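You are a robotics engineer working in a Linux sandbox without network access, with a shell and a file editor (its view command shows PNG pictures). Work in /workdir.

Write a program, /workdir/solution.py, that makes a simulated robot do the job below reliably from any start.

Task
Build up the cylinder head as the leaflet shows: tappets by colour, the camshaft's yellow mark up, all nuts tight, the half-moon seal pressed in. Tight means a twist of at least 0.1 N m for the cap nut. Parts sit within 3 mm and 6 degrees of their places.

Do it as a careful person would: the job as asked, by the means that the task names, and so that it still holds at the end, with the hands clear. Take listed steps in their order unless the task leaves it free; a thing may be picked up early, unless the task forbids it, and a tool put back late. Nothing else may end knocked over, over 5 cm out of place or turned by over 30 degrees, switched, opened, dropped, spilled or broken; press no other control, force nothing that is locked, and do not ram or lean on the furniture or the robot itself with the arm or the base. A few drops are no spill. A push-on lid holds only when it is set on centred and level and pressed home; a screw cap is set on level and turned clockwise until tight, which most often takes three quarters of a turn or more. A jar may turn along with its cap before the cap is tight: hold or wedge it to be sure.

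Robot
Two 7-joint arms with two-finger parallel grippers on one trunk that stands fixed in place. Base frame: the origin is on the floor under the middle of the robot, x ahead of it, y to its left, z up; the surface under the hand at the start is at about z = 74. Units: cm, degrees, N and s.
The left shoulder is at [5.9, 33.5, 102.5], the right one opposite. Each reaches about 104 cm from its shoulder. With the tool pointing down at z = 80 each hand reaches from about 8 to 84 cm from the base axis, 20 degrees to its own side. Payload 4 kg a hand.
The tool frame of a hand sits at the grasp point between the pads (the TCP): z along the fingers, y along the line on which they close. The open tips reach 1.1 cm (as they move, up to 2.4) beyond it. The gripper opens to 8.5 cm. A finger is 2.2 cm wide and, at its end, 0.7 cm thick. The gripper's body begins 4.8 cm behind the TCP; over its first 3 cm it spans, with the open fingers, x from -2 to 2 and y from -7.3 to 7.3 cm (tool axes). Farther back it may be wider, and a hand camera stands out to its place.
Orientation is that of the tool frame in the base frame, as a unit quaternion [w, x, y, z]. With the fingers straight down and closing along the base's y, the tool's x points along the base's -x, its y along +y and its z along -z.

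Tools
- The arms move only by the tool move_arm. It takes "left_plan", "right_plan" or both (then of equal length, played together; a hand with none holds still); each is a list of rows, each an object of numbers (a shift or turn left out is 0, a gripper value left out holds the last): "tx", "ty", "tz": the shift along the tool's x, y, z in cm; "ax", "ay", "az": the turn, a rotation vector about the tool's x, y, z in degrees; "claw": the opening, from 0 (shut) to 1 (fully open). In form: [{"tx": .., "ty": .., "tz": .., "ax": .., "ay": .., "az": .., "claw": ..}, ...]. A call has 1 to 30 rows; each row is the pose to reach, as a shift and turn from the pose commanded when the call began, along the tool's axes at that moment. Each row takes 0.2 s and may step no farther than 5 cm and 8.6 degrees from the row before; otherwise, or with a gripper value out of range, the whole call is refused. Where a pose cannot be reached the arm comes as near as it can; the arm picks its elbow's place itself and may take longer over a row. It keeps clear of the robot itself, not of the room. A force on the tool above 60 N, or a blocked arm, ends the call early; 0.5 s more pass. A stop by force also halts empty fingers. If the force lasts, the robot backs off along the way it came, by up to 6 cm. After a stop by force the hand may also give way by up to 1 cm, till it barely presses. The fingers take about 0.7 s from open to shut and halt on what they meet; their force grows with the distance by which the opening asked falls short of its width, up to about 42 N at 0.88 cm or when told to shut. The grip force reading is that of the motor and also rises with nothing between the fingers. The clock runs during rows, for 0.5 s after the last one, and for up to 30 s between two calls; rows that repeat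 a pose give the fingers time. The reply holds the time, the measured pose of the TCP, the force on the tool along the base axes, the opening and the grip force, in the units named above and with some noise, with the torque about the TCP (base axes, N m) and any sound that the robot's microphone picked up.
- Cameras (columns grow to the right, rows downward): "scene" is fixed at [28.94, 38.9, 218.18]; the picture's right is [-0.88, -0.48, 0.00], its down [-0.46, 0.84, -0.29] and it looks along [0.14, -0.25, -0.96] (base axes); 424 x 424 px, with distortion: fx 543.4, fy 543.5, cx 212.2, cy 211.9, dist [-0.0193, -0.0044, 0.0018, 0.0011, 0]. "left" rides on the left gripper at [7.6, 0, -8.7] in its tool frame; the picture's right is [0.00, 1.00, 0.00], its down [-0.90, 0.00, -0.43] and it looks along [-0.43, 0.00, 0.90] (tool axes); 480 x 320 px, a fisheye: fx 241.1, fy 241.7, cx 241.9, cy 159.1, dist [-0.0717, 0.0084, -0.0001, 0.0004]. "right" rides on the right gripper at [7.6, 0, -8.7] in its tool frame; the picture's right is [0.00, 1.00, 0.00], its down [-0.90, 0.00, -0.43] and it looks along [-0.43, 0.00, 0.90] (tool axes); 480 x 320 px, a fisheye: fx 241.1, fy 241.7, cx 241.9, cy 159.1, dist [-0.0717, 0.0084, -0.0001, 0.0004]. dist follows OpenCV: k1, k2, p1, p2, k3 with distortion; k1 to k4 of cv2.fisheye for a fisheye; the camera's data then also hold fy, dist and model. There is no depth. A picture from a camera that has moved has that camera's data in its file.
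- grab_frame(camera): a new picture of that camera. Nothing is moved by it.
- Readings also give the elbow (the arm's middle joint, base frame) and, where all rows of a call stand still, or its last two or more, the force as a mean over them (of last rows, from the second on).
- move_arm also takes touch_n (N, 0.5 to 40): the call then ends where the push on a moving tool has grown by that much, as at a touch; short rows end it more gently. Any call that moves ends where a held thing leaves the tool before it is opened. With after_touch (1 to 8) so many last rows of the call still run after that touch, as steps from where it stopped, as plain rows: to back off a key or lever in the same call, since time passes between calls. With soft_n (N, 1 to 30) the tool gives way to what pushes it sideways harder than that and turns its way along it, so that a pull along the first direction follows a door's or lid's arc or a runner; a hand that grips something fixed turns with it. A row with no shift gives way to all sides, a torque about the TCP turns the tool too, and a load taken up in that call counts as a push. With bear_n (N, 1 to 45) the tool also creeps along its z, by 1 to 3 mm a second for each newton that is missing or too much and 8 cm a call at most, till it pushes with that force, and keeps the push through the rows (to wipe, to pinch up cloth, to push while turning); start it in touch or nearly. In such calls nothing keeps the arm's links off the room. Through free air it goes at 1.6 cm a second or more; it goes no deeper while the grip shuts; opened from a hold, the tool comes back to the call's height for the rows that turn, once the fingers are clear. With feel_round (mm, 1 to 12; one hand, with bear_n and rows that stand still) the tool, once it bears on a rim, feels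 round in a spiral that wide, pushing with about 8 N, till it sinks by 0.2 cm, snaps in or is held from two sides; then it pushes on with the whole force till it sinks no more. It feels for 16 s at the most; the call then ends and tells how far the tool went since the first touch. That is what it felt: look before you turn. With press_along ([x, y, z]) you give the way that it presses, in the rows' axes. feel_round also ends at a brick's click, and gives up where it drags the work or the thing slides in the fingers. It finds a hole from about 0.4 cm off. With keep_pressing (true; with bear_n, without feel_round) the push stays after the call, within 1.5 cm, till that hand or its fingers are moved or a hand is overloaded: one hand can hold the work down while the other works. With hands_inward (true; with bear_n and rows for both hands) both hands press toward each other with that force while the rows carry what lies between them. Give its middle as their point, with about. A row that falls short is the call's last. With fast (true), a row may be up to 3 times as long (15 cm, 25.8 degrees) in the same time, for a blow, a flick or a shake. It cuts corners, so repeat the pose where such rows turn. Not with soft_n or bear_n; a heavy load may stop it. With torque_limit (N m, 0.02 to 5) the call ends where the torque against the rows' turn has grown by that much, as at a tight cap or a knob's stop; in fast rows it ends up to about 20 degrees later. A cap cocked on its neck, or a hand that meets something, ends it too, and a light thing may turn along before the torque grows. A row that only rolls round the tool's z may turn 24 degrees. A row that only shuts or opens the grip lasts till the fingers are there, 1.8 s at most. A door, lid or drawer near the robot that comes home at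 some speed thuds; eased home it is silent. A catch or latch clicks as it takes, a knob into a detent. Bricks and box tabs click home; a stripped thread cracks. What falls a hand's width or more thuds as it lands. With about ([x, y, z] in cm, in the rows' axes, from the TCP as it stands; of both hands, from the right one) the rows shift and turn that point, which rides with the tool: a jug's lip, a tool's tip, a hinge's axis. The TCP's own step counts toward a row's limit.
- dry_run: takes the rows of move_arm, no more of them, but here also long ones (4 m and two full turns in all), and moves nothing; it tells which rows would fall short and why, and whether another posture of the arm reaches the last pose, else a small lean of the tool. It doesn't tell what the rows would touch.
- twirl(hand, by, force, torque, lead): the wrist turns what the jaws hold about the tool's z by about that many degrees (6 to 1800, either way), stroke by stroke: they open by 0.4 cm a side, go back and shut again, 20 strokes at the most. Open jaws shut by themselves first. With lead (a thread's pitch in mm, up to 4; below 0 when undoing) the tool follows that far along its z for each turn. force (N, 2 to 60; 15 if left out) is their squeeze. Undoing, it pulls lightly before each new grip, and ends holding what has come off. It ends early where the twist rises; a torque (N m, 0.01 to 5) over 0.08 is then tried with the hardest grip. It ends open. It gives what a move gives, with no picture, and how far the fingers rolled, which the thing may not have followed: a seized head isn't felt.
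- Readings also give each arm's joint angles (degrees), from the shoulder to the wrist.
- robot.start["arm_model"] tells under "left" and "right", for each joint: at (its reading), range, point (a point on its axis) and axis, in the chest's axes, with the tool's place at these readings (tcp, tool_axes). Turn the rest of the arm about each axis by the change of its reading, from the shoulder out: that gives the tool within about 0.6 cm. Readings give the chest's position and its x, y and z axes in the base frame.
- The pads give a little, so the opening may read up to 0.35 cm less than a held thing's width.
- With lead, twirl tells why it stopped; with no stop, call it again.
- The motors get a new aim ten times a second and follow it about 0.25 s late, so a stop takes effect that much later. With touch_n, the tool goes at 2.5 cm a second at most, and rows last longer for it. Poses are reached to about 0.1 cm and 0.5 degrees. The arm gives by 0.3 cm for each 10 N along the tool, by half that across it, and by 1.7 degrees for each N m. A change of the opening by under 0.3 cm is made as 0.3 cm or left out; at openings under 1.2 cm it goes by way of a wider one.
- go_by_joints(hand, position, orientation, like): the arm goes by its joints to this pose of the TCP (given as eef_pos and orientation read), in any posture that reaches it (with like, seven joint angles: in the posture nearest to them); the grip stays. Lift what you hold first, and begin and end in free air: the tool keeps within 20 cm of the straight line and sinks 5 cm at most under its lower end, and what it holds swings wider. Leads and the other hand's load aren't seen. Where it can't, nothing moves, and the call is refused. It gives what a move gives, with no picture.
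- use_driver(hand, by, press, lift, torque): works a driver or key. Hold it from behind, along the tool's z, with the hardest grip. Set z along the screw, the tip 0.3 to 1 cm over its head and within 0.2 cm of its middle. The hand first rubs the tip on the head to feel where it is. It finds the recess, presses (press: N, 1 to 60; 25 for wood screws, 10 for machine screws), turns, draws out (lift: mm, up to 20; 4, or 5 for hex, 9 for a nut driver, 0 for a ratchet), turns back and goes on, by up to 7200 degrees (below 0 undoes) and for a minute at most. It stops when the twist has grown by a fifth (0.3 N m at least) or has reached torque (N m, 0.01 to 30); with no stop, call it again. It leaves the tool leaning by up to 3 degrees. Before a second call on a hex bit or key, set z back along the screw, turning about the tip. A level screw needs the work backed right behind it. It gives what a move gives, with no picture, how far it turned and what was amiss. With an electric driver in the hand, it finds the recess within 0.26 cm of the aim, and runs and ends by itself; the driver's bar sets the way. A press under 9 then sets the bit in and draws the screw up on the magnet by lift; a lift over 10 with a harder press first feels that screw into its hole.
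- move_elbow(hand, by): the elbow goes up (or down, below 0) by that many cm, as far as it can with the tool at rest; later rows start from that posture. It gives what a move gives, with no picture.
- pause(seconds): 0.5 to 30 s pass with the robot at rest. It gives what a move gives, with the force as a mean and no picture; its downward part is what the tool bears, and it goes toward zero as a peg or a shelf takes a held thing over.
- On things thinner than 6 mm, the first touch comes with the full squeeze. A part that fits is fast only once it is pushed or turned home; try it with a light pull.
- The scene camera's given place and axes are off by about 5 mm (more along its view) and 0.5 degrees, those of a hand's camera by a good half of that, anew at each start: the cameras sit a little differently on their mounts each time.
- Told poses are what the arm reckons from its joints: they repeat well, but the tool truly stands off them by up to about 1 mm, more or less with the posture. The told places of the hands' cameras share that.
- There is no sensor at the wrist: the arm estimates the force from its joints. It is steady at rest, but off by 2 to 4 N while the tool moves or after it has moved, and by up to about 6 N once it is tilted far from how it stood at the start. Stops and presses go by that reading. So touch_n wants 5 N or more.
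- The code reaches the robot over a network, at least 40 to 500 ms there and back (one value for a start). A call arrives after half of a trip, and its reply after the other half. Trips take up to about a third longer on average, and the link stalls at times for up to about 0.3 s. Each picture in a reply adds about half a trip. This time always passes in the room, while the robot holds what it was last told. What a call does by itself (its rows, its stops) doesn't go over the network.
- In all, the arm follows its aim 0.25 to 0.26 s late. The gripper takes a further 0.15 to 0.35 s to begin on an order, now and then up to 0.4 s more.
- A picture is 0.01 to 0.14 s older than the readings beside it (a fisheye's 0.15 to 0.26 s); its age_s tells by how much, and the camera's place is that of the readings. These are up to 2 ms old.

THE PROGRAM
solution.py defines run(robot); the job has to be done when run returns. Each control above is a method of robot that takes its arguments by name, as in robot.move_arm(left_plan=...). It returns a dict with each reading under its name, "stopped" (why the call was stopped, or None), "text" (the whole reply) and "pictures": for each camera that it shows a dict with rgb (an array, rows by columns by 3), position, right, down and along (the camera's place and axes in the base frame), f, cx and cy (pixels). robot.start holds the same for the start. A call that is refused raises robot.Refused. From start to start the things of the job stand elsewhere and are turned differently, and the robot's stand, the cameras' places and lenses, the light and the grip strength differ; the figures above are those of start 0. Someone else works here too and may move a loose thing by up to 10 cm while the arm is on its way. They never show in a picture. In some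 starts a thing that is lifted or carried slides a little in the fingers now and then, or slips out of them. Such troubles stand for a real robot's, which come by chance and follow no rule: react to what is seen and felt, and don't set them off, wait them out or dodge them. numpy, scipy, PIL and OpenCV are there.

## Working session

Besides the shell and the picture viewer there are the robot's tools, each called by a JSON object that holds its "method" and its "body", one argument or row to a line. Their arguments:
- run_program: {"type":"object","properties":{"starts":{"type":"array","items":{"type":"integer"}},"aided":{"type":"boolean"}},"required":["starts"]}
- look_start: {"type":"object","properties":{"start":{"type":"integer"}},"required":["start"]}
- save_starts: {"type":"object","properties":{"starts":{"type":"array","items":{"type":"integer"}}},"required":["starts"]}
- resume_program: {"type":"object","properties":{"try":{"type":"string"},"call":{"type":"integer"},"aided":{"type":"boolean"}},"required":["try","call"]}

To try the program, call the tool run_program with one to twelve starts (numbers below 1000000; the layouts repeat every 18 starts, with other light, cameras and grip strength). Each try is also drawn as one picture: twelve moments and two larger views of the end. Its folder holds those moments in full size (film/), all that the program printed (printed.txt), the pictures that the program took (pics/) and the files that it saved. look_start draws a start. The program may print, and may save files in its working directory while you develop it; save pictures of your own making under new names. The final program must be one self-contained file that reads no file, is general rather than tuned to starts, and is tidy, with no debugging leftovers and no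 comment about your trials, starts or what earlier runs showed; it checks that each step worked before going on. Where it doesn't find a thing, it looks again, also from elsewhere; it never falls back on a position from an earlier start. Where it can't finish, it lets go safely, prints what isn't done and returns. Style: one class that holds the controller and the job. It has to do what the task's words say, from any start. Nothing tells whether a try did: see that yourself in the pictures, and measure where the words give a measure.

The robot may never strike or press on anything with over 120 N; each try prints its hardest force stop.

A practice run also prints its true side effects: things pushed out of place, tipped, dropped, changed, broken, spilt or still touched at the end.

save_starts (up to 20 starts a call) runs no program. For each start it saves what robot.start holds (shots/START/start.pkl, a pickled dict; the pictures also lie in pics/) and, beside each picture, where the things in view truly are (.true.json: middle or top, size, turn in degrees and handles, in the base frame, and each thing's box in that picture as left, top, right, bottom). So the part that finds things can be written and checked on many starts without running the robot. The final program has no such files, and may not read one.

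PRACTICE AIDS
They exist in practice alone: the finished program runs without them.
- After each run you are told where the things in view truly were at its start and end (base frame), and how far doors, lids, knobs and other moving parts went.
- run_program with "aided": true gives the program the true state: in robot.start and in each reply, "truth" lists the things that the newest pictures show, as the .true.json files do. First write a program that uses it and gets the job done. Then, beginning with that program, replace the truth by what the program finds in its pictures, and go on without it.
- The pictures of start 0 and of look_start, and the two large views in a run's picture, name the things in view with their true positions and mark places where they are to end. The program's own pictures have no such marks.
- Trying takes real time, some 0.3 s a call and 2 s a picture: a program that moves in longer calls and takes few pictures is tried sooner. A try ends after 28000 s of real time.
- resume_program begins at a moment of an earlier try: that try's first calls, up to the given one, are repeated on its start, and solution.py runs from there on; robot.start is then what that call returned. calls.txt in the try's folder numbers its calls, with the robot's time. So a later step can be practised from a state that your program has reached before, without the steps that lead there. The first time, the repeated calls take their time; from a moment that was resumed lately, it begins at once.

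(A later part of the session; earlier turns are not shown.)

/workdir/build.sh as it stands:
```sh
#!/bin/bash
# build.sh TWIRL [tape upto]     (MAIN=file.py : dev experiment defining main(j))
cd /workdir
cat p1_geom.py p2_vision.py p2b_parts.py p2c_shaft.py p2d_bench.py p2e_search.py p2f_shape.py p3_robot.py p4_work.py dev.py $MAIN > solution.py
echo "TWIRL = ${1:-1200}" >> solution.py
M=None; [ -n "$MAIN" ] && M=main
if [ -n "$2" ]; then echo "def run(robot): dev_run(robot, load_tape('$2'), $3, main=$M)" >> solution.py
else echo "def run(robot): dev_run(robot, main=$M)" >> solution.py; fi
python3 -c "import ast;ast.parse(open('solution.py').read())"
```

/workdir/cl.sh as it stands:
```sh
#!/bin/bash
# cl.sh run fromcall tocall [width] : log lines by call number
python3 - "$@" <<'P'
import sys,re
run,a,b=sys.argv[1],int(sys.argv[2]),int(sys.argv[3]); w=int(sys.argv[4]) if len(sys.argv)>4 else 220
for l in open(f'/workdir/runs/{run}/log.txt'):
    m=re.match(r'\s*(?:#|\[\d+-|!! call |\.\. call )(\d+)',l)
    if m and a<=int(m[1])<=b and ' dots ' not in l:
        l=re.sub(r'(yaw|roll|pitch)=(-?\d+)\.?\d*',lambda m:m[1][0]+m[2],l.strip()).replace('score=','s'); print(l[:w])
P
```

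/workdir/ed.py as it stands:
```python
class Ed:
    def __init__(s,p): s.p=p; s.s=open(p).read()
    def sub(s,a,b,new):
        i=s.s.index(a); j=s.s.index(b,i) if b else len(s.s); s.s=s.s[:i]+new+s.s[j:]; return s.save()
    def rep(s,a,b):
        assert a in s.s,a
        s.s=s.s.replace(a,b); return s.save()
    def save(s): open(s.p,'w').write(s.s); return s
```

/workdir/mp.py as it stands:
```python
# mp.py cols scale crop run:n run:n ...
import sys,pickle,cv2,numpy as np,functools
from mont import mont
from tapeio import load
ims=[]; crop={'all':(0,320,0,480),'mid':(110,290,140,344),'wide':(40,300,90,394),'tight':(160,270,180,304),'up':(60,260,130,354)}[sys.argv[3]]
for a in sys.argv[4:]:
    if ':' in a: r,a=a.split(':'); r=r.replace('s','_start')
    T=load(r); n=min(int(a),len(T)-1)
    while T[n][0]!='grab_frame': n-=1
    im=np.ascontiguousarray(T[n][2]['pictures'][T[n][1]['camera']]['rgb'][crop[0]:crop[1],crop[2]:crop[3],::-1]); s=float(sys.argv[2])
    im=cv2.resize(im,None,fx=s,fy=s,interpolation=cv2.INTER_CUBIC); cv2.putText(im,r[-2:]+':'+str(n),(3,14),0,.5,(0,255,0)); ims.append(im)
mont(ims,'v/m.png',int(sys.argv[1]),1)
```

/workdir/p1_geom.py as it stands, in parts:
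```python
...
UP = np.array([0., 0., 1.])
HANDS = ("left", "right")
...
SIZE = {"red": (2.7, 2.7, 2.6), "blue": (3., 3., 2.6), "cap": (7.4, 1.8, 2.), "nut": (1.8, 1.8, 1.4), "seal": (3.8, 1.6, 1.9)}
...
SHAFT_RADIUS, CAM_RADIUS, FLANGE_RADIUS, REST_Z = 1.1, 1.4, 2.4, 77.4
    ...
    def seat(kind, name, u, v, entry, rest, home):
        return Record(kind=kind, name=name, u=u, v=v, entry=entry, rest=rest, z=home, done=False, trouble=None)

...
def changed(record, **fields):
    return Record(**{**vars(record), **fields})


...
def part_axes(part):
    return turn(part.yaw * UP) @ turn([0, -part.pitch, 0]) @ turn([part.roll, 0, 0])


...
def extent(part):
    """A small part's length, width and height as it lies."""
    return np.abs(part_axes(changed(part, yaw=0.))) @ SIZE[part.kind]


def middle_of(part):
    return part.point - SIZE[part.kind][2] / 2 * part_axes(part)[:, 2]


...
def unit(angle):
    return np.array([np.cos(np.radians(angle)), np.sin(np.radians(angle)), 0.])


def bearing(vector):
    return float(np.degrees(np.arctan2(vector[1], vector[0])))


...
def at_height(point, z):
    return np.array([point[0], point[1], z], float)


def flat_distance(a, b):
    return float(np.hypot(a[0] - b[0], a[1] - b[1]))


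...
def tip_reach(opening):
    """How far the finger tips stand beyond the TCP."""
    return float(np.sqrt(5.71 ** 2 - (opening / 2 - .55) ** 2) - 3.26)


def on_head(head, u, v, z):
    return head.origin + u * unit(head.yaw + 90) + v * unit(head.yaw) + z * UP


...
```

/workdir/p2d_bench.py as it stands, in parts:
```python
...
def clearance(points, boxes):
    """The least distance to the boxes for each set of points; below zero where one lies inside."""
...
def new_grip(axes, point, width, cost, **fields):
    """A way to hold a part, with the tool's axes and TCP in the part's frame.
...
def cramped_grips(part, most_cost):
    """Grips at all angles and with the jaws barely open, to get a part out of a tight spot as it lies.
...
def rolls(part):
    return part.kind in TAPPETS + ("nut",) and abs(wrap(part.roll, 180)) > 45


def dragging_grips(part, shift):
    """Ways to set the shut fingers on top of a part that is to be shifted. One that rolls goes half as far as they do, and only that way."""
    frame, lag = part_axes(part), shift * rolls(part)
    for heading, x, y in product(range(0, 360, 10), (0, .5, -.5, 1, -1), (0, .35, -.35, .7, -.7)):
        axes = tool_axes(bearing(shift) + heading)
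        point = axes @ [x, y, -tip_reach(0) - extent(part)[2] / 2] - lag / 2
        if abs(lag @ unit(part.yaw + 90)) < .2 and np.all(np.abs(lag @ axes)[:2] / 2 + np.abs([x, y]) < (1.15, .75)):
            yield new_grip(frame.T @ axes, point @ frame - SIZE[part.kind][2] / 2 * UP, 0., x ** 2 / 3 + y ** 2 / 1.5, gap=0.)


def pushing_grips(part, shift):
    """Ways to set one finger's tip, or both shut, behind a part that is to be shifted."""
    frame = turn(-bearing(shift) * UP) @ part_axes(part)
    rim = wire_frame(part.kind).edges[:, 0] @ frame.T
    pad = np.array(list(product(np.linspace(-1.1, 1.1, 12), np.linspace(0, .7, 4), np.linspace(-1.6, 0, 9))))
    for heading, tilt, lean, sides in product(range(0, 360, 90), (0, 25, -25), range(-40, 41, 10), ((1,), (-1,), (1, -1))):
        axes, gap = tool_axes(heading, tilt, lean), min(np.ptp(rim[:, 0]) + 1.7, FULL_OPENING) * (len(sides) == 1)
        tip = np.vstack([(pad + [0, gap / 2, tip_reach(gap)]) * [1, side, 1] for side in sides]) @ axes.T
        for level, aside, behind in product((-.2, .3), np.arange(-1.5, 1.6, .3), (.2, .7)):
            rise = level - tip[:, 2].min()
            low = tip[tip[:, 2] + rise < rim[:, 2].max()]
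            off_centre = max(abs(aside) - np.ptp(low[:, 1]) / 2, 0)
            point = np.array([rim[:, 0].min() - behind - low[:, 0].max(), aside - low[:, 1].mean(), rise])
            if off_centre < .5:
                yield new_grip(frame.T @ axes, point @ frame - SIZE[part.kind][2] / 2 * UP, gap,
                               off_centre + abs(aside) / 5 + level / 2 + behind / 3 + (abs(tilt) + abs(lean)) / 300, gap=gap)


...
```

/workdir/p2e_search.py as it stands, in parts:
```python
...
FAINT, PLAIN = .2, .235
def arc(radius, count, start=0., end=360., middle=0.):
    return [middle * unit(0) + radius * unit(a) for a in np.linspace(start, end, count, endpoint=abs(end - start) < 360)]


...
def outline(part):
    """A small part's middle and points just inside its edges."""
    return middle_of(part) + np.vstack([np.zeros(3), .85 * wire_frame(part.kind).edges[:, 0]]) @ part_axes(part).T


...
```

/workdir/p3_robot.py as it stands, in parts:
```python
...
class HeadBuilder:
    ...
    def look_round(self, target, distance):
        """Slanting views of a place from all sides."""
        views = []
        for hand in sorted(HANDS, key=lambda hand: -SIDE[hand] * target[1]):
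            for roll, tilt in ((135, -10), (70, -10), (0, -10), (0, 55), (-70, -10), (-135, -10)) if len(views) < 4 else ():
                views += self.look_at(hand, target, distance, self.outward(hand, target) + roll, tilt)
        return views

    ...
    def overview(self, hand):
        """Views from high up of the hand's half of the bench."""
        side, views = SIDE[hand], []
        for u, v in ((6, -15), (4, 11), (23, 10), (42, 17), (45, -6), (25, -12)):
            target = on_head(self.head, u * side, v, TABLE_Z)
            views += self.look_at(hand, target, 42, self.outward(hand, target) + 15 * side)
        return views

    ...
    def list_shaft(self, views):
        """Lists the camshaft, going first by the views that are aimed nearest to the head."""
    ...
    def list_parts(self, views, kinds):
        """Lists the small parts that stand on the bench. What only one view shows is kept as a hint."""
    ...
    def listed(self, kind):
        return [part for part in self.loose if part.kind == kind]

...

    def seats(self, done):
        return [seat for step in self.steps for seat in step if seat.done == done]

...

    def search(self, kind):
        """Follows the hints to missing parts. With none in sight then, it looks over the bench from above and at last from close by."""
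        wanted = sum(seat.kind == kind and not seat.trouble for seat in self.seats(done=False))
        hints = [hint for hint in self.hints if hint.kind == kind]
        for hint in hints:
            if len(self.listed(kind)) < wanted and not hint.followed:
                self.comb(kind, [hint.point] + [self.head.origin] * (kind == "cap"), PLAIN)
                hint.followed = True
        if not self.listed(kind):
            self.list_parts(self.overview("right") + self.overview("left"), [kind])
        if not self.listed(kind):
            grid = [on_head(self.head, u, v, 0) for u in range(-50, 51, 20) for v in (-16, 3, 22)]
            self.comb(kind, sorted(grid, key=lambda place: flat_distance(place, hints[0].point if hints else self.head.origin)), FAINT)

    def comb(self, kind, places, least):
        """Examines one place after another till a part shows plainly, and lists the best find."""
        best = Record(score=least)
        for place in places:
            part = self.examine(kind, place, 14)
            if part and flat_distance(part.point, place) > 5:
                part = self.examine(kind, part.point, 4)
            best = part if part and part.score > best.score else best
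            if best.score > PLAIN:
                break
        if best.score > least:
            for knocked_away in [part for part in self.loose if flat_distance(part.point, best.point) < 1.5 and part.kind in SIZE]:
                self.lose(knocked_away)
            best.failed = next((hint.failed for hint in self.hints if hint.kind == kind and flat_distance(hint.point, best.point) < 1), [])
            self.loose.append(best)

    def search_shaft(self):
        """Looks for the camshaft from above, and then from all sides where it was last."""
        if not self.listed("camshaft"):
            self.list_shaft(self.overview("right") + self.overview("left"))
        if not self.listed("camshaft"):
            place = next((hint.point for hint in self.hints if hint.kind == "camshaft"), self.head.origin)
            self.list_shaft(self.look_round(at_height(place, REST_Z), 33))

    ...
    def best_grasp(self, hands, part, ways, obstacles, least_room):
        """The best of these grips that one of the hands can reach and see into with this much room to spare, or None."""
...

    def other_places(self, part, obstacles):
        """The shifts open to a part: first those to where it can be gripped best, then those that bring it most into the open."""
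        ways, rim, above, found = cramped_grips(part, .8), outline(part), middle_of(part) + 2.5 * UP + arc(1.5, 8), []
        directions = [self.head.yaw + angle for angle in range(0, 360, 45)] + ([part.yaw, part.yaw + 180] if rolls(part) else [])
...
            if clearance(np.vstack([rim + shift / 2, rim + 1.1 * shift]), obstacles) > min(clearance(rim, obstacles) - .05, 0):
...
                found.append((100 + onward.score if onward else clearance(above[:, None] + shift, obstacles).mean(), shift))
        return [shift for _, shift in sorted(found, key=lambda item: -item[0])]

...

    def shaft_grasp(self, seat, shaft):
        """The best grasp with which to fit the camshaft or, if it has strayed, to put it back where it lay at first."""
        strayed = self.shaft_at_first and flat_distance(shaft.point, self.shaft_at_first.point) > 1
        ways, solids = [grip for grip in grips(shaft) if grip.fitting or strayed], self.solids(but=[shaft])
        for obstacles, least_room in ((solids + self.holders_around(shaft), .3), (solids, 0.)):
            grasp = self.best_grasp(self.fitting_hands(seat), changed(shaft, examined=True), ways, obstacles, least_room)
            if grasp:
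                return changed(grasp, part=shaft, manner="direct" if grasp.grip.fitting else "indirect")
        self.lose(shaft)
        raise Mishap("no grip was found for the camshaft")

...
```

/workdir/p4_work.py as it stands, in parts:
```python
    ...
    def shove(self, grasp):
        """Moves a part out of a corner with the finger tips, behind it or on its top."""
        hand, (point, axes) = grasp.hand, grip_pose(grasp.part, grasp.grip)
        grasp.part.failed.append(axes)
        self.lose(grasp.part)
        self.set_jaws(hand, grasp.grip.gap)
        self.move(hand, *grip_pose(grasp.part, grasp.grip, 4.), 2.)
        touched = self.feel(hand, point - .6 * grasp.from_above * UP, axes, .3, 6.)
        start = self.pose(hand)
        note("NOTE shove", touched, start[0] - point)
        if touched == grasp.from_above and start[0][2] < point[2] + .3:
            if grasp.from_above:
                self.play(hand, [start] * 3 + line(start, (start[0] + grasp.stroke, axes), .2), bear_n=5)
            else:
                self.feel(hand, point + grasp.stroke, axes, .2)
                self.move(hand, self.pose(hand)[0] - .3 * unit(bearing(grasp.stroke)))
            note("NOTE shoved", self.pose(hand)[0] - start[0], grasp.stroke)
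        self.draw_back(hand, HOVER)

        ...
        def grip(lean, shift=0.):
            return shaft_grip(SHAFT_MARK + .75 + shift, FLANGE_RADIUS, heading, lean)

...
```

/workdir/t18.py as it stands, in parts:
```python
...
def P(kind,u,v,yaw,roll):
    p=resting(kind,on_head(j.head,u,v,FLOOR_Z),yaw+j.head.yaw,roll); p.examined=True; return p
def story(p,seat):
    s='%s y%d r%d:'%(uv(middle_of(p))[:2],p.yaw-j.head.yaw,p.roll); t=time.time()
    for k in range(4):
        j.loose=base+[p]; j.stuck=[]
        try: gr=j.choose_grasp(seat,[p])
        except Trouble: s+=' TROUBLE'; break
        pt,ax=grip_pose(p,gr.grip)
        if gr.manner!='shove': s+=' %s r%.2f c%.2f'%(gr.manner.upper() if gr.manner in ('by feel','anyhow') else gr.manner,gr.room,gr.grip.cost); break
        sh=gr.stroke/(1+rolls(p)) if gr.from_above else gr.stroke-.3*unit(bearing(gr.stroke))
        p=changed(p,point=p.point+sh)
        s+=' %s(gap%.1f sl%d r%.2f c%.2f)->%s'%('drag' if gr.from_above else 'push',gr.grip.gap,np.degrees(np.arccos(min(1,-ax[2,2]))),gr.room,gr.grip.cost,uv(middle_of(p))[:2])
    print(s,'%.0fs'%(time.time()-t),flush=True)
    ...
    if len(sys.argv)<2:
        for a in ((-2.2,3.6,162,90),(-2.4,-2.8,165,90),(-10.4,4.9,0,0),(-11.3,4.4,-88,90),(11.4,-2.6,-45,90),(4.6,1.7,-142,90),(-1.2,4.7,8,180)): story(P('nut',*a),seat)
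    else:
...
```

```bash
cd /workdir; ./cl.sh 028_start107 1266 1420 | grep -E "NOTE shove|approach" | sed -E 's/.*grip/grip/' | cut -c1-150; ./cl.sh 028_start101 768 850 | grep -E "NOTE shove|approach" | sed -E 's/.*grip/grip/'| cut -c1-150;  ./cl.sh 028_start101 1160 1300 | grep -E "NOTE met|approach" | sed -E 's/.*grip/grip/'| cut -c1-150
```

```text
grip(0,w0.0,c0.08) room=0.23 cost=0.12 s0.12 stroke=[-0.99,0.16,0.0] from_above=True manner=shove}
#1270 NOTE shove False [0.05,0.04,-0.16]
grip(0,w0.0,c0.16) room=0.22 cost=0.21 s0.01 stroke=[-0.99,0.16,0.0] from_above=True manner=shove}
#1299 NOTE shove True [-0.03,0.03,-0.16]
#1300 NOTE shoved [-0.8,0.28,-0.13] [-0.99,0.16,0.0]
grip(-179,w0.0,c0.41) room=0.31 cost=0.83 s-0.53 stroke=[-0.99,0.16,0.0] from_above=True manner=shove}
#1326 NOTE shove False [-0.03,-0.02,-0.37]
grip(10,w2.0,c0.36)>90 room=-0.27 cost=0.28 s-0.56 manner=anyhow}
grip(0,w0.0,c0.41) room=0.31 cost=0.99 s-0.68 stroke=[-0.99,0.16,0.0] from_above=True manner=shove}
#1386 NOTE shove False [0.05,-0.14,-0.35]
grip(-179,w0.0,c0.41) room=0.24 cost=1.82 s-1.58 stroke=[-0.99,0.16,0.0] from_above=True manner=shove}
#1413 NOTE shove False [0.01,-0.03,-0.44]
grip(-179,w0.0,c0.33) room=0.28 cost=0.29 s-0.0 stroke=[0.11,-0.99,0.0] from_above=True manner=shove}
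#772 NOTE shove False [0.01,-0.02,-0.47]
grip(0,w0.0,c0.41) room=0.2 cost=0.42 s-0.22 stroke=[0.13,-0.99,0.0] from_above=True manner=shove}
#797 NOTE shove False [0.08,0.01,-0.45]
grip(0,w0.0,c0.41) room=0.17 cost=0.86 s-0.89 stroke=[0.11,-0.99,0.0] from_above=True manner=shove}
#824 NOTE shove False [-0.0,-0.04,-0.46]
grip(-145,w2.3,c0.49)>90 room=-0.25 cost=1.33 s-1.59 manner=anyhow}
grip(30,w2.0,c0.01)>-180 room=0.01 cost=-0.03 s-0.17 manner=by feel}
#1169 NOTE met [-0.2,0.17,1.39]
grip(-29,w0.0,c0.00) room=0.28 cost=-0.0 s0.28 stroke=[-0.54,0.72,0.0] from_above=True manner=shove}
grip(105,w2.0,c0.03)>180 room=0.04 cost=0.51 s-0.46 manner=by feel}
#1224 NOTE met [-0.18,0.04,1.32]
grip(-105,w2.0,c0.01)>180 room=-0.11 cost=0.13 s-0.24 manner=anyhow}
#1253 NOTE met [0.07,0.07,1.37]
grip(165,w2.0,c0.08)>180 room=0.04 cost=0.92 s-1.07 manner=by feel}
#1281 NOTE met [-0.1,0.07,1.11]
```

```bash
cd /workdir; sed -n 76,195p p2e_search.py; python3 mp.py 4 1.6 mid 028s101:1168 1223 1252 1280 028s116:1400 1428 028s107:950 1060
```

```text
def edge_map(view, kind, blur):
    """For each pixel: its edge's direction as cosine and sine of twice the angle, whether it has the part's colour, and whether none."""
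    picture = np.log(view.rgb.clip(0) + 25)
    dx, dy = (gaussian_filter(picture, (.8, .8, 0), order) for order in ((0, 1, 0), (1, 0, 0)))
    scale = cv2.dilate((dx ** 2 + dy ** 2).sum(2), np.ones((3, 3))) + .003
    grey = np.ptp(view.rgb, axis=2) < .22 * strength(view.rgb, "light") + 5
    own = grey if kind in ("cap", "camshaft") else colour_mask(view.rgb * 1.5, {"nut": "brass", "seal": "orange"}.get(kind, kind))
    layers = np.array([(dy ** 2 - dx ** 2).sum(2) / scale, -2 * (dx * dy).sum(2) / scale, own, grey]) * getattr(view, "novelty", 1)
    return changed(view, layers=gaussian_filter(np.dstack(layers).astype(np.float32), (blur, blur, 0)))


def local_projection(view, places):
    """How a view shows the space close around each of these places."""
    pixels = project(view, places)
    slopes = np.stack([project(view, places + step) - project(view, places - step) for step in np.eye(3) / 2], -1)
    toward = (view.place - places) / np.linalg.norm(view.place - places, axis=1, keepdims=True)
    return Record(layers=view.layers, pixels=pixels.T[..., None].astype(np.float32),
                  slopes=slopes.swapaxes(0, 1).astype(np.float32), toward=toward.astype(np.float32))


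def likeness(seen, frame, axes):
    """How well one view shows a wire frame with these axes at each place of a local projection."""
    def layers_at(points):
        return cv2.remap(seen.layers, *(seen.pixels + seen.slopes @ points.T), cv2.INTER_LINEAR)

    points, extents, first, second = (frame.edges @ axes.T).astype(np.float32).swapaxes(0, 1)
    a, b = seen.toward @ first.T > 0, seen.toward @ second.T > 0
    dx, dy = seen.slopes @ extents.T
    square, layers = dx ** 2 + dy ** 2 + 1e-6, layers_at(points)
    marks = (first == second).all(1) & (frame.kind == "cap")
    gleams = (first[:, 2] > .6) & (frame.kind in TAPPETS)
    creases = ((first * second).sum(1) < .7) | marks | gleams
    shown = ((a != b) | a & creases) * frame.weights * np.sqrt(square)
    edges = (shown * (layers[..., 0] * (dx ** 2 - dy ** 2) + layers[..., 1] * 2 * dx * dy) / square).sum(1) / shown.sum(1)
    points, normals = (frame.patches @ axes.T).astype(np.float32).swapaxes(0, 1)
    shown = np.clip(4 * seen.toward @ normals.T - .6, 0, 1) + ~normals.any(1)
    colours = layers_at(points)[:, np.arange(len(points)), 2 + frame.bare] - np.where(frame.bare, 1, .75)
    return edges + .3 * (shown * colours).sum(1) / np.maximum(shown.sum(1), 4)


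def resting_attitudes(kind):
    """Yaw and roll of the ways in which a part can rest, but for those that look alike."""
    if kind == "cap":
        return list(product(range(0, 180, 6), (0, 90)))
    upright = {"nut": (0, 20, 40), "seal": range(0, 180, 15)}.get(kind, (0,))
    return list(product(upright, (0, 180))) + list(product(range(0, 360, 15), (90,)))


def propped_attitudes(kind):
    """Yaw, roll and pitch of the ways in which a part can lean on something, but for those that look alike."""
    if kind == "cap":
        return list(product(range(0, 180, 9), (0, 30, 60), range(-45, 46, 9)))
    if kind == "seal":
        return list(product(range(0, 180, 20), range(0, 360, 30), range(-60, 61, 30)))
    return list(product(range(0, 360, 24), (25, 55, 125, 155)))


def climb(maps, frame, middle, axes, steps, tilts=True):
    """Shifts and turns a wire frame in ever smaller steps till the views show it best."""
    nudges = np.array(list(product((0, -1, 1), repeat=3)))
    turns = [0 * UP, UP, -UP] + [unit(a) for a in range(0, 360 * tilts, 90)]
    size = np.linalg.norm(frame.edges[:, 0], axis=1).mean()
    for step in steps:
        for _ in range(8):
            seen = [local_projection(view, middle + step * nudges) for view in maps]
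            options = [turn(np.degrees(step / size) * way) @ axes for way in turns]
            scores = np.array([sum(likeness(s, frame, option) for s in seen) / (len(seen) + .5) for option in options])
            i, j = np.unravel_index(scores.argmax(), scores.shape)
            axes, middle = options[i], middle + step * nudges[j]
            if i == j == 0:
                break
    return Record(middle=middle, axes=axes, score=float(scores.max()))


def posed(kind, fit):
    """The part in a fitted pose. A slight slant is taken for an error of the fit, and so is a slight height over the bench."""
    along, _, top = fit.axes.T
    if kind not in ("cap", "seal") and abs(top[2]) < np.cos(np.radians(15)):
        along = unit(bearing(top) + 90)
    part = new_part(kind, np.zeros(3), bearing(along), pitch=np.degrees(np.arcsin(along[2])))
    _, across, upward = part_axes(part).T
    roll = np.degrees(np.arctan2(-top @ across, top @ upward))
    part.roll = roll if abs(wrap(roll, 90)) > (22 if kind == "nut" else 15) else 90 * round(roll / 90)
    propped = kind == "cap" and min(abs(fit.middle[2] - SIZE[kind][2] / 2 - level) for level in (TABLE_Z, FLOOR_Z)) > .25
    part.pitch = part.pitch if abs(part.pitch) > (5 if propped else 18) else 0.
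    part.point = fit.middle - middle_of(part)
    for level in (TABLE_Z, FLOOR_Z):
        gap = fit.middle[2] - extent(part)[2] / 2 - level
        part.point[2] -= gap if abs(gap) < .35 else 0
    return changed(part, examined=True, score=fit.score)


def fit_wire_frame(views, kind, places, visible, propped):
    """The likeliest poses of a part with its middle near one of the places, best first; `visible` tells which view shows which."""
    frame = wire_frame(kind)
    rough, fine = ([edge_map(view, kind, blur) for view in views] for blur in (2., .5))
    attitudes = [part_axes(new_part(kind, None, *attitude)) for attitude in (propped_attitudes if propped else resting_attitudes)(kind)]
    scores = np.zeros((len(attitudes), len(places)))
    for view, shown in zip(rough, visible):
        for chunk in np.array_split(np.flatnonzero(shown), shown.sum() // 2000 + 1) if shown.any() else ():
            seen = local_projection(view, places[chunk])
            scores[:, chunk] += [likeness(seen, frame, axes) + .2 for axes in attitudes]
    scores /= visible.sum(0) + .5
    fits = []
    for _ in range(12 if len(places) else 0):
        i, j = np.unravel_index(scores.argmax(), scores.shape)
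        alike = [axes[:, 2] @ attitudes[i][:, 2] > .8 for axes in attitudes]
        scores[np.ix_(alike, np.linalg.norm(places - places[j], axis=1) < 1.5)] = -1
        shown = np.flatnonzero(visible[:, j])
        for roll in (0, 90, 180, 270) if kind == "cap" else (0,):
            fit = climb([rough[k] for k in shown], frame, places[j], attitudes[i] @ turn([roll, 0, 0]), (.2,), propped)
            fits.append(posed(kind, climb([fine[k] for k in shown], frame, fit.middle, fit.axes, (.16, .08, .04))))
    return sorted(fits, key=lambda fit: -fit.score)


def how_plain(view, part):
    """How well a view shows a small part within a quarter of a centimetre of its pose."""
    places = middle_of(part) + [(x, y, 0) for x, y in product(np.linspace(-.24, .24, 13), repeat=2)]
    return float(likeness(local_projection(edge_map(view, part.kind, .8), places), wire_frame(part.kind), part_axes(part)).max())
```

View /workdir/v/m.png

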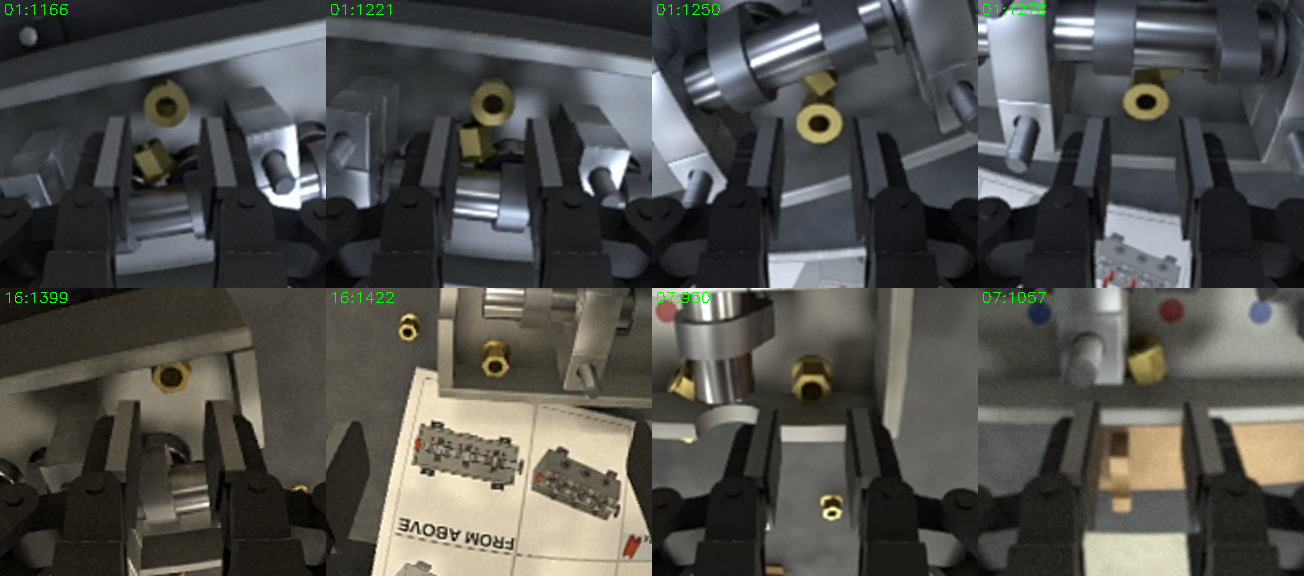

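```bash
cd /workdir; python3 - <<'P'
from ed import Ed
e=Ed('p3_robot.py')
e.sub('    def other_places','    def shaft_grasp','''    def better_places(self, part, obstacles):
        """The shifts open to a part: first those to where it can be gripped best, then those that bring it most into the open."""
        def openness(shift):
            return np.mean([clearance((middle_of(part) + shift + z * UP + arc(1.5, 8))[:, None], obstacles) for z in (1.3, 2.8)])

        ways, rim, found = cramped_grips(part, .8), outline(part), []
        directions = [self.head.yaw + angle for angle in range(0, 360, 45)] + ([part.yaw, part.yaw + 180] if rolls(part) else [])
        for shift in (distance * unit(direction) for distance, direction in product(np.arange(.5, 3.4, .4), directions)):
            if clearance(np.vstack([rim + shift / 2, rim + 1.1 * shift]), obstacles) > min(clearance(rim, obstacles) - .05, 0):
                onward = self.best_grasp(HANDS, changed(part, point=part.point + shift, failed=[]), ways, obstacles, .05)
                found.append((10 + onward.score if onward else openness(shift) - openness(0), shift))
        return [shift for worth, shift in sorted(found, key=lambda item: -item[0]) if worth > -.05]

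    def best_shove(self, part, obstacles):
        """A way to push, roll or drag a part with the finger tips to a better place, or None. After failures, other places come first."""
        shifts = np.roll(self.better_places(part, obstacles), -3 * (len(part.failed) // 2), axis=0)
        for most_cost, shift, ways in product((.55, 1.), shifts, (pushing_grips, dragging_grips)):
            stroke = shift * (2 if ways is dragging_grips and rolls(part) else 1) + .4 * unit(bearing(shift))
            swept = [changed(b, point=b.point - share * stroke) for b in obstacles for share in np.linspace(0, 1, 4)]
            shove = self.best_grasp(HANDS, part, [grip for grip in ways(part, shift) if grip.cost < most_cost], swept, .12)
            if shove:
                return changed(shove, stroke=stroke, from_above=ways is dragging_grips)

''')
e.sub('    def search(self, kind):','    def comb','''    def follow_hints(self, kind):
        wanted = sum(seat.kind == kind and not seat.trouble for seat in self.seats(done=False))
        for hint in [hint for hint in self.hints if hint.kind == kind and not hint.followed]:
            if len(self.listed(kind)) < wanted:
                self.comb(kind, [hint.point] + [self.head.origin] * (kind == "cap"), PLAIN)
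                hint.followed = True

    def search(self, kind):
        """Follows the hints to missing parts. With none in sight then, it looks over the bench from above and at last from close by."""
        self.follow_hints(kind)
        if not self.listed(kind):
            self.list_parts(self.overview("right") + self.overview("left"), [kind])
            self.follow_hints(kind)
        if not self.listed(kind):
            grid = [on_head(self.head, u, v, 0) for u in range(-50, 51, 20) for v in (-16, 3, 22)]
            self.comb(kind, sorted(grid, key=lambda place: flat_distance(place, self.last_place(kind))), FAINT)

''')
e.rep('''    def seats(self, done):''','''    def last_place(self, kind):
        return next((hint.point for hint in self.hints if hint.kind == kind), self.head.origin)

    def seats(self, done):''')
e.rep('''            place = next((hint.point for hint in self.hints if hint.kind == "camshaft"), self.head.origin)
            self.list_shaft(self.look_round(at_height(place, REST_Z), 33))''','''            self.list_shaft(self.look_round(at_height(self.last_place("camshaft"), REST_Z), 33))''')
e.rep("(42, 17), (45, -6), (25, -12))","(42, 17), (45, -6), (42, -19), (25, -12))")
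e=Ed('p2d_bench.py')
e.rep('''    """Ways to set the shut fingers on top of a part that is to be shifted. One that rolls goes half as far as they do, and only that way."""
    frame, lag = part_axes(part), shift * rolls(part)
''','''    """Ways to set the shut fingers on top of a part that is to be shifted. One that rolls lags behind them, and goes only that way."""
    frame, lag = part_axes(part), shift * rolls(part)
    if rolls(part) and (abs(shift @ unit(part.yaw + 90)) > .2 or np.linalg.norm(shift) < .8):
        return
''')
e.sub('''        point = axes @ [x, y, -tip_reach(0) - extent(part)[2] / 2] - lag / 2''','def pushing_grips','''        point = axes @ [x, y, -tip_reach(0) - extent(part)[2] / 2] - .3 * lag
        if np.all(.3 * np.abs(lag @ axes)[:2] + np.abs([x, y]) < (1.15, .75)):
            yield new_grip(frame.T @ axes, point @ frame - SIZE[part.kind][2] / 2 * UP, 0., x ** 2 / 3 + y ** 2 / 1.5, gap=0.)


''')
e.rep("product(range(0, 360, 10), (0, .5, -.5, 1, -1), (0, .35","product(range(0, 360, 10), np.linspace(-1, 1, 9), (0, .35")
e=Ed('p4_work.py')
e.rep("point - .6 * grasp.from_above * UP","point - 1.1 * grasp.from_above * UP")
e=Ed('t18.py').rep("sh=gr.stroke/(1+rolls(p)) if gr.from_above else gr.stroke-.3*unit(bearing(gr.stroke))","sh=(gr.stroke-.4*unit(bearing(gr.stroke)))/(1+rolls(p)*gr.from_above)")
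e.sub("        for a in ((-2.2,3.6","    else:","        for a in ((4.6,1.9,104,90),(-13.9,-2.5,-157,90),(1.7,-2.5,-88,90),(-12.8,-1.7,155,90),(-13.5,-2,46,90),(13.9,4.6,-6,90),(-6.3,-2.4,-14,90),(2,-3.3,27,90),(6.3,-3.4,-90,90),(1.7,3.6,82,90),(11.1,2.3,172,90),(-12.9,4.7,-27,0)): story(P('nut',*a),seat)\n")
P
./build.sh 60; export OMP_NUM_THREADS=1; (timeout 560 python3 t18.py 1 40 > /tmp/a1.txt &);  timeout 560 python3 t18.py; cat /tmp/a1.txt | grep -E "ANY|TROUBLE|>.*>" | sed -E 's/\(gap[^)]*\)//g'; wc -l /tmp/a1.txt
```

```text
[4.6 1.9] y104 r90: BY FEEL r0.01 c0.79 3s
[-13.9  -2.5] y-157 r90: drag(gap0.0 sl0 r0.14 c0.27)->[-14.3  -3.3] push(gap3.7 sl25 r0.22 c0.17)->[-14.3  -3.8] ANYHOW r-0.23 c0.29 52s
[ 1.7 -2.5] y-88 r90: ANYHOW r-0.22 c1.26 35s
[-12.8  -1.7] y155 r90: push(gap0.0 sl20 r0.27 c0.37)->[-13.3  -1.7] push(gap0.0 sl30 r0.18 c0.25)->[-14.2  -1.7] push(gap3.7 sl20 r0.16 c0.34)->[-14.2  -3.8] ANYHOW r-0.26 c0.01 68s
[-13.5  -2. ] y46 r90: push(gap0.0 sl29 r0.57 c0.41)->[-14.  -2.] BY FEEL r0.01 c1.19 15s
[13.9  4.6] y-6 r90: ANYHOW r-0.27 c0.13 35s
[-6.3 -2.4] y-14 r90: ANYHOW r-0.26 c0.41 37s
[ 2.  -3.3] y26 r90: push(gap0.0 sl26 r0.25 c0.64)->[ 1.6 -3.7] push(gap3.6 sl20 r0.27 c0.61)->[ 4.9 -3.7] cramped r0.28 c0.08 42s
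[ 6.3 -3.4] y-90 r90: drag(gap0.0 sl0 r0.38 c0.08)->[ 5.  -3.4] cramped r0.18 c0.08 12s
[1.7 3.6] y82 r90: drag(gap0.0 sl0 r0.15 c0.19)->[2.6 3.6] drag(gap0.0 sl0 r0.45 c0.08)->[3.9 3.8] cramped r0.25 c0.30 31s
[11.1  2.3] y172 r90: ANYHOW r-0.20 c1.26 37s
[-12.9   4.7] y-27 r0: BY FEEL r0.08 c0.75 3s
[-10.6  -2.3] y94 r90: ANYHOW r-0.25 c0.89 42s
[-13.4   3.3] y22 r90: drag->[-13.    4.1] push->[-12.5   4.1] cramped r0.16 c0.68 21s
[11.4  3.7] y8 r90: push->[11.4  3.2] ANYHOW r-0.22 c0.21 43s
[-6.3 -2.7] y207 r90: ANYHOW r-0.25 c0.49 36s
38 /tmp/a1.txt
```

```bash
cd /workdir; python3 - <<'P'
from ed import Ed
e=Ed('p3_robot.py')
e.rep(" + .4 * unit(bearing(shift))\n","\n")
e.rep("changed(shove, stroke=stroke, from_above","changed(shove, stroke=stroke + .3 * unit(bearing(shift)), from_above")
e=Ed('t18.py').rep("-.4*unit","-.3*unit")
P
./build.sh 60; export OMP_NUM_THREADS=1; (timeout 500 python3 t18.py 2 40 > /tmp/a1.txt &);  timeout 500 python3 t18.py | sed -E 's/\(gap[^)]*\)//g'; cat /tmp/a1.txt | grep -E "ANY|TROUBLE|>.*>" | sed -E 's/\(gap[^)]*\)//g'; wc -l /tmp/a1.txt; cat final.py
```

```text
[4.6 1.9] y104 r90: BY FEEL r0.01 c0.79 4s
[-13.9  -2.5] y-157 r90: drag->[-14.3  -3.3] push->[-14.3  -3.8] drag->[-13.9  -3. ] drag->[-14.3  -3.8] 57s
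[ 1.7 -2.5] y-88 r90: ANYHOW r-0.22 c1.26 38s
[-12.8  -1.7] y155 r90: push->[-13.3  -1.7] push->[-14.2  -1.7] push->[-14.2  -3.8] ANYHOW r-0.26 c0.01 76s
[-13.5  -2. ] y46 r90: push->[-14.  -2.] BY FEEL r0.01 c1.19 16s
[13.9  4.6] y-6 r90: drag->[13.9  3.7] push->[13.8  4.2] push->[14.2  3.8] ANYHOW r-0.22 c-0.04 67s
[-6.3 -2.4] y-14 r90: ANYHOW r-0.26 c0.41 36s
[ 2.  -3.3] y26 r90: drag->[ 1.6 -4.1] push->[ 4.5 -4.1] cramped r0.17 c0.17 23s
[ 6.3 -3.4] y-90 r90: drag->[ 5.  -3.4] cramped r0.18 c0.08 12s
[1.7 3.6] y82 r90: drag->[2.6 3.6] drag->[4.7 3.9] cramped r0.18 c0.44 30s
[11.1  2.3] y172 r90: ANYHOW r-0.20 c1.26 36s
[-12.9   4.7] y-27 r0: BY FEEL r0.08 c0.75 2s
[-2.   3.1] y227 r90: drag->[-2.6  2.5] ANYHOW r-0.12 c0.22 40s
[13.5  4.1] y199 r90: drag->[13.2  3.2] push->[12.3  3.2] cramped r0.26 c0.01 21s
[-14.1  -1.6] y297 r90: drag->[-13.   -2.2] drag->[-12.2  -2.7] BY FEEL r0.00 c0.03 28s
[-1.7  3.8] y102 r90: drag->[-2.6  3.8] drag->[-4.7  4.3] cramped r0.30 c0.17 37s
[13.7  2.5] y152 r90: drag->[13.3  3.3] drag->[12.9  4.1] BY FEEL r0.00 c0.73 25s
40 /tmp/a1.txt
# final.py : writes the tidy solution.py
import re,ast,sys
s=''.join(open(f).read() for f in ('p1_geom.py','p2_vision.py','p2b_parts.py','p2c_shaft.py','p2d_bench.py','p2e_search.py','p2f_shape.py','p3_robot.py','p4_work.py'))
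s=re.sub(r'(?m)^ *note\(.*\n','',s)
s=re.sub(r'(?m)^ *if TWIRL < 500:\n.*\n','',s)
s=re.sub(r'(?m)^ *touch = self.pose\(hand\)\[0\] - home\n','',s)
s=s.replace('if GATE and not','if not')
s=re.sub(r'\n{4,}','\n\n\n',s)
s+='\n\ndef run(robot):\n    HeadBuilder(robot).build()\n'
t=ast.parse(s)
for w in ('note','TWIRL','GATE','SHOW'): assert not re.search(r'\b'+w+r'\b',s),w
names=[n.name for n in ast.walk(t) if isinstance(n,(ast.FunctionDef,ast.ClassDef))]+[n.id for n in ast.walk(t) if isinstance(n,ast.Name) and n.id.isupper() and isinstance(n.ctx,ast.Store)]
print('unused:',[n for n in names if len(re.findall(r'\b'+n+r'\b',s))<2])
import builtins
G={n.name for n in t.body if isinstance(n,(ast.FunctionDef,ast.ClassDef))}|{x.id for n in t.body if isinstance(n,ast.Assign) for x in ast.walk(n) if isinstance(x,ast.Name) and isinstance(x.ctx,ast.Store)}|{(a.asname or a.name) for n in t.body if isinstance(n,(ast.Import,ast.ImportFrom)) for a in n.names}|set(dir(builtins))
for f in [n for c in t.body for n in ([c] if isinstance(c,ast.FunctionDef) else c.body if isinstance(c,ast.ClassDef) else []) if isinstance(n,ast.FunctionDef)]:
    st={x.id for x in ast.walk(f) if isinstance(x,ast.Name) and isinstance(x.ctx,ast.Store)}|{x.arg for x in ast.walk(f) if isinstance(x,ast.arg)}|{x.name for x in ast.walk(f) if isinstance(x,(ast.FunctionDef,ast.ExceptHandler)) and x is not f and x.name}
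    ld={x.id for x in ast.walk(f) if isinstance(x,ast.Name) and isinstance(x.ctx,ast.Load)}
    if st-ld-{'_','self'}: print('unused in',f.name,st-ld-{'_','self'})
    if ld-st-G: print('UNDEFINED in',f.name,ld-st-G)
print(len(s.split('\n')),'lines, longest',max(map(len,s.split('\n'))))
open(sys.argv[1] if len(sys.argv)>1 else 'solution.py','w').write(s)
```

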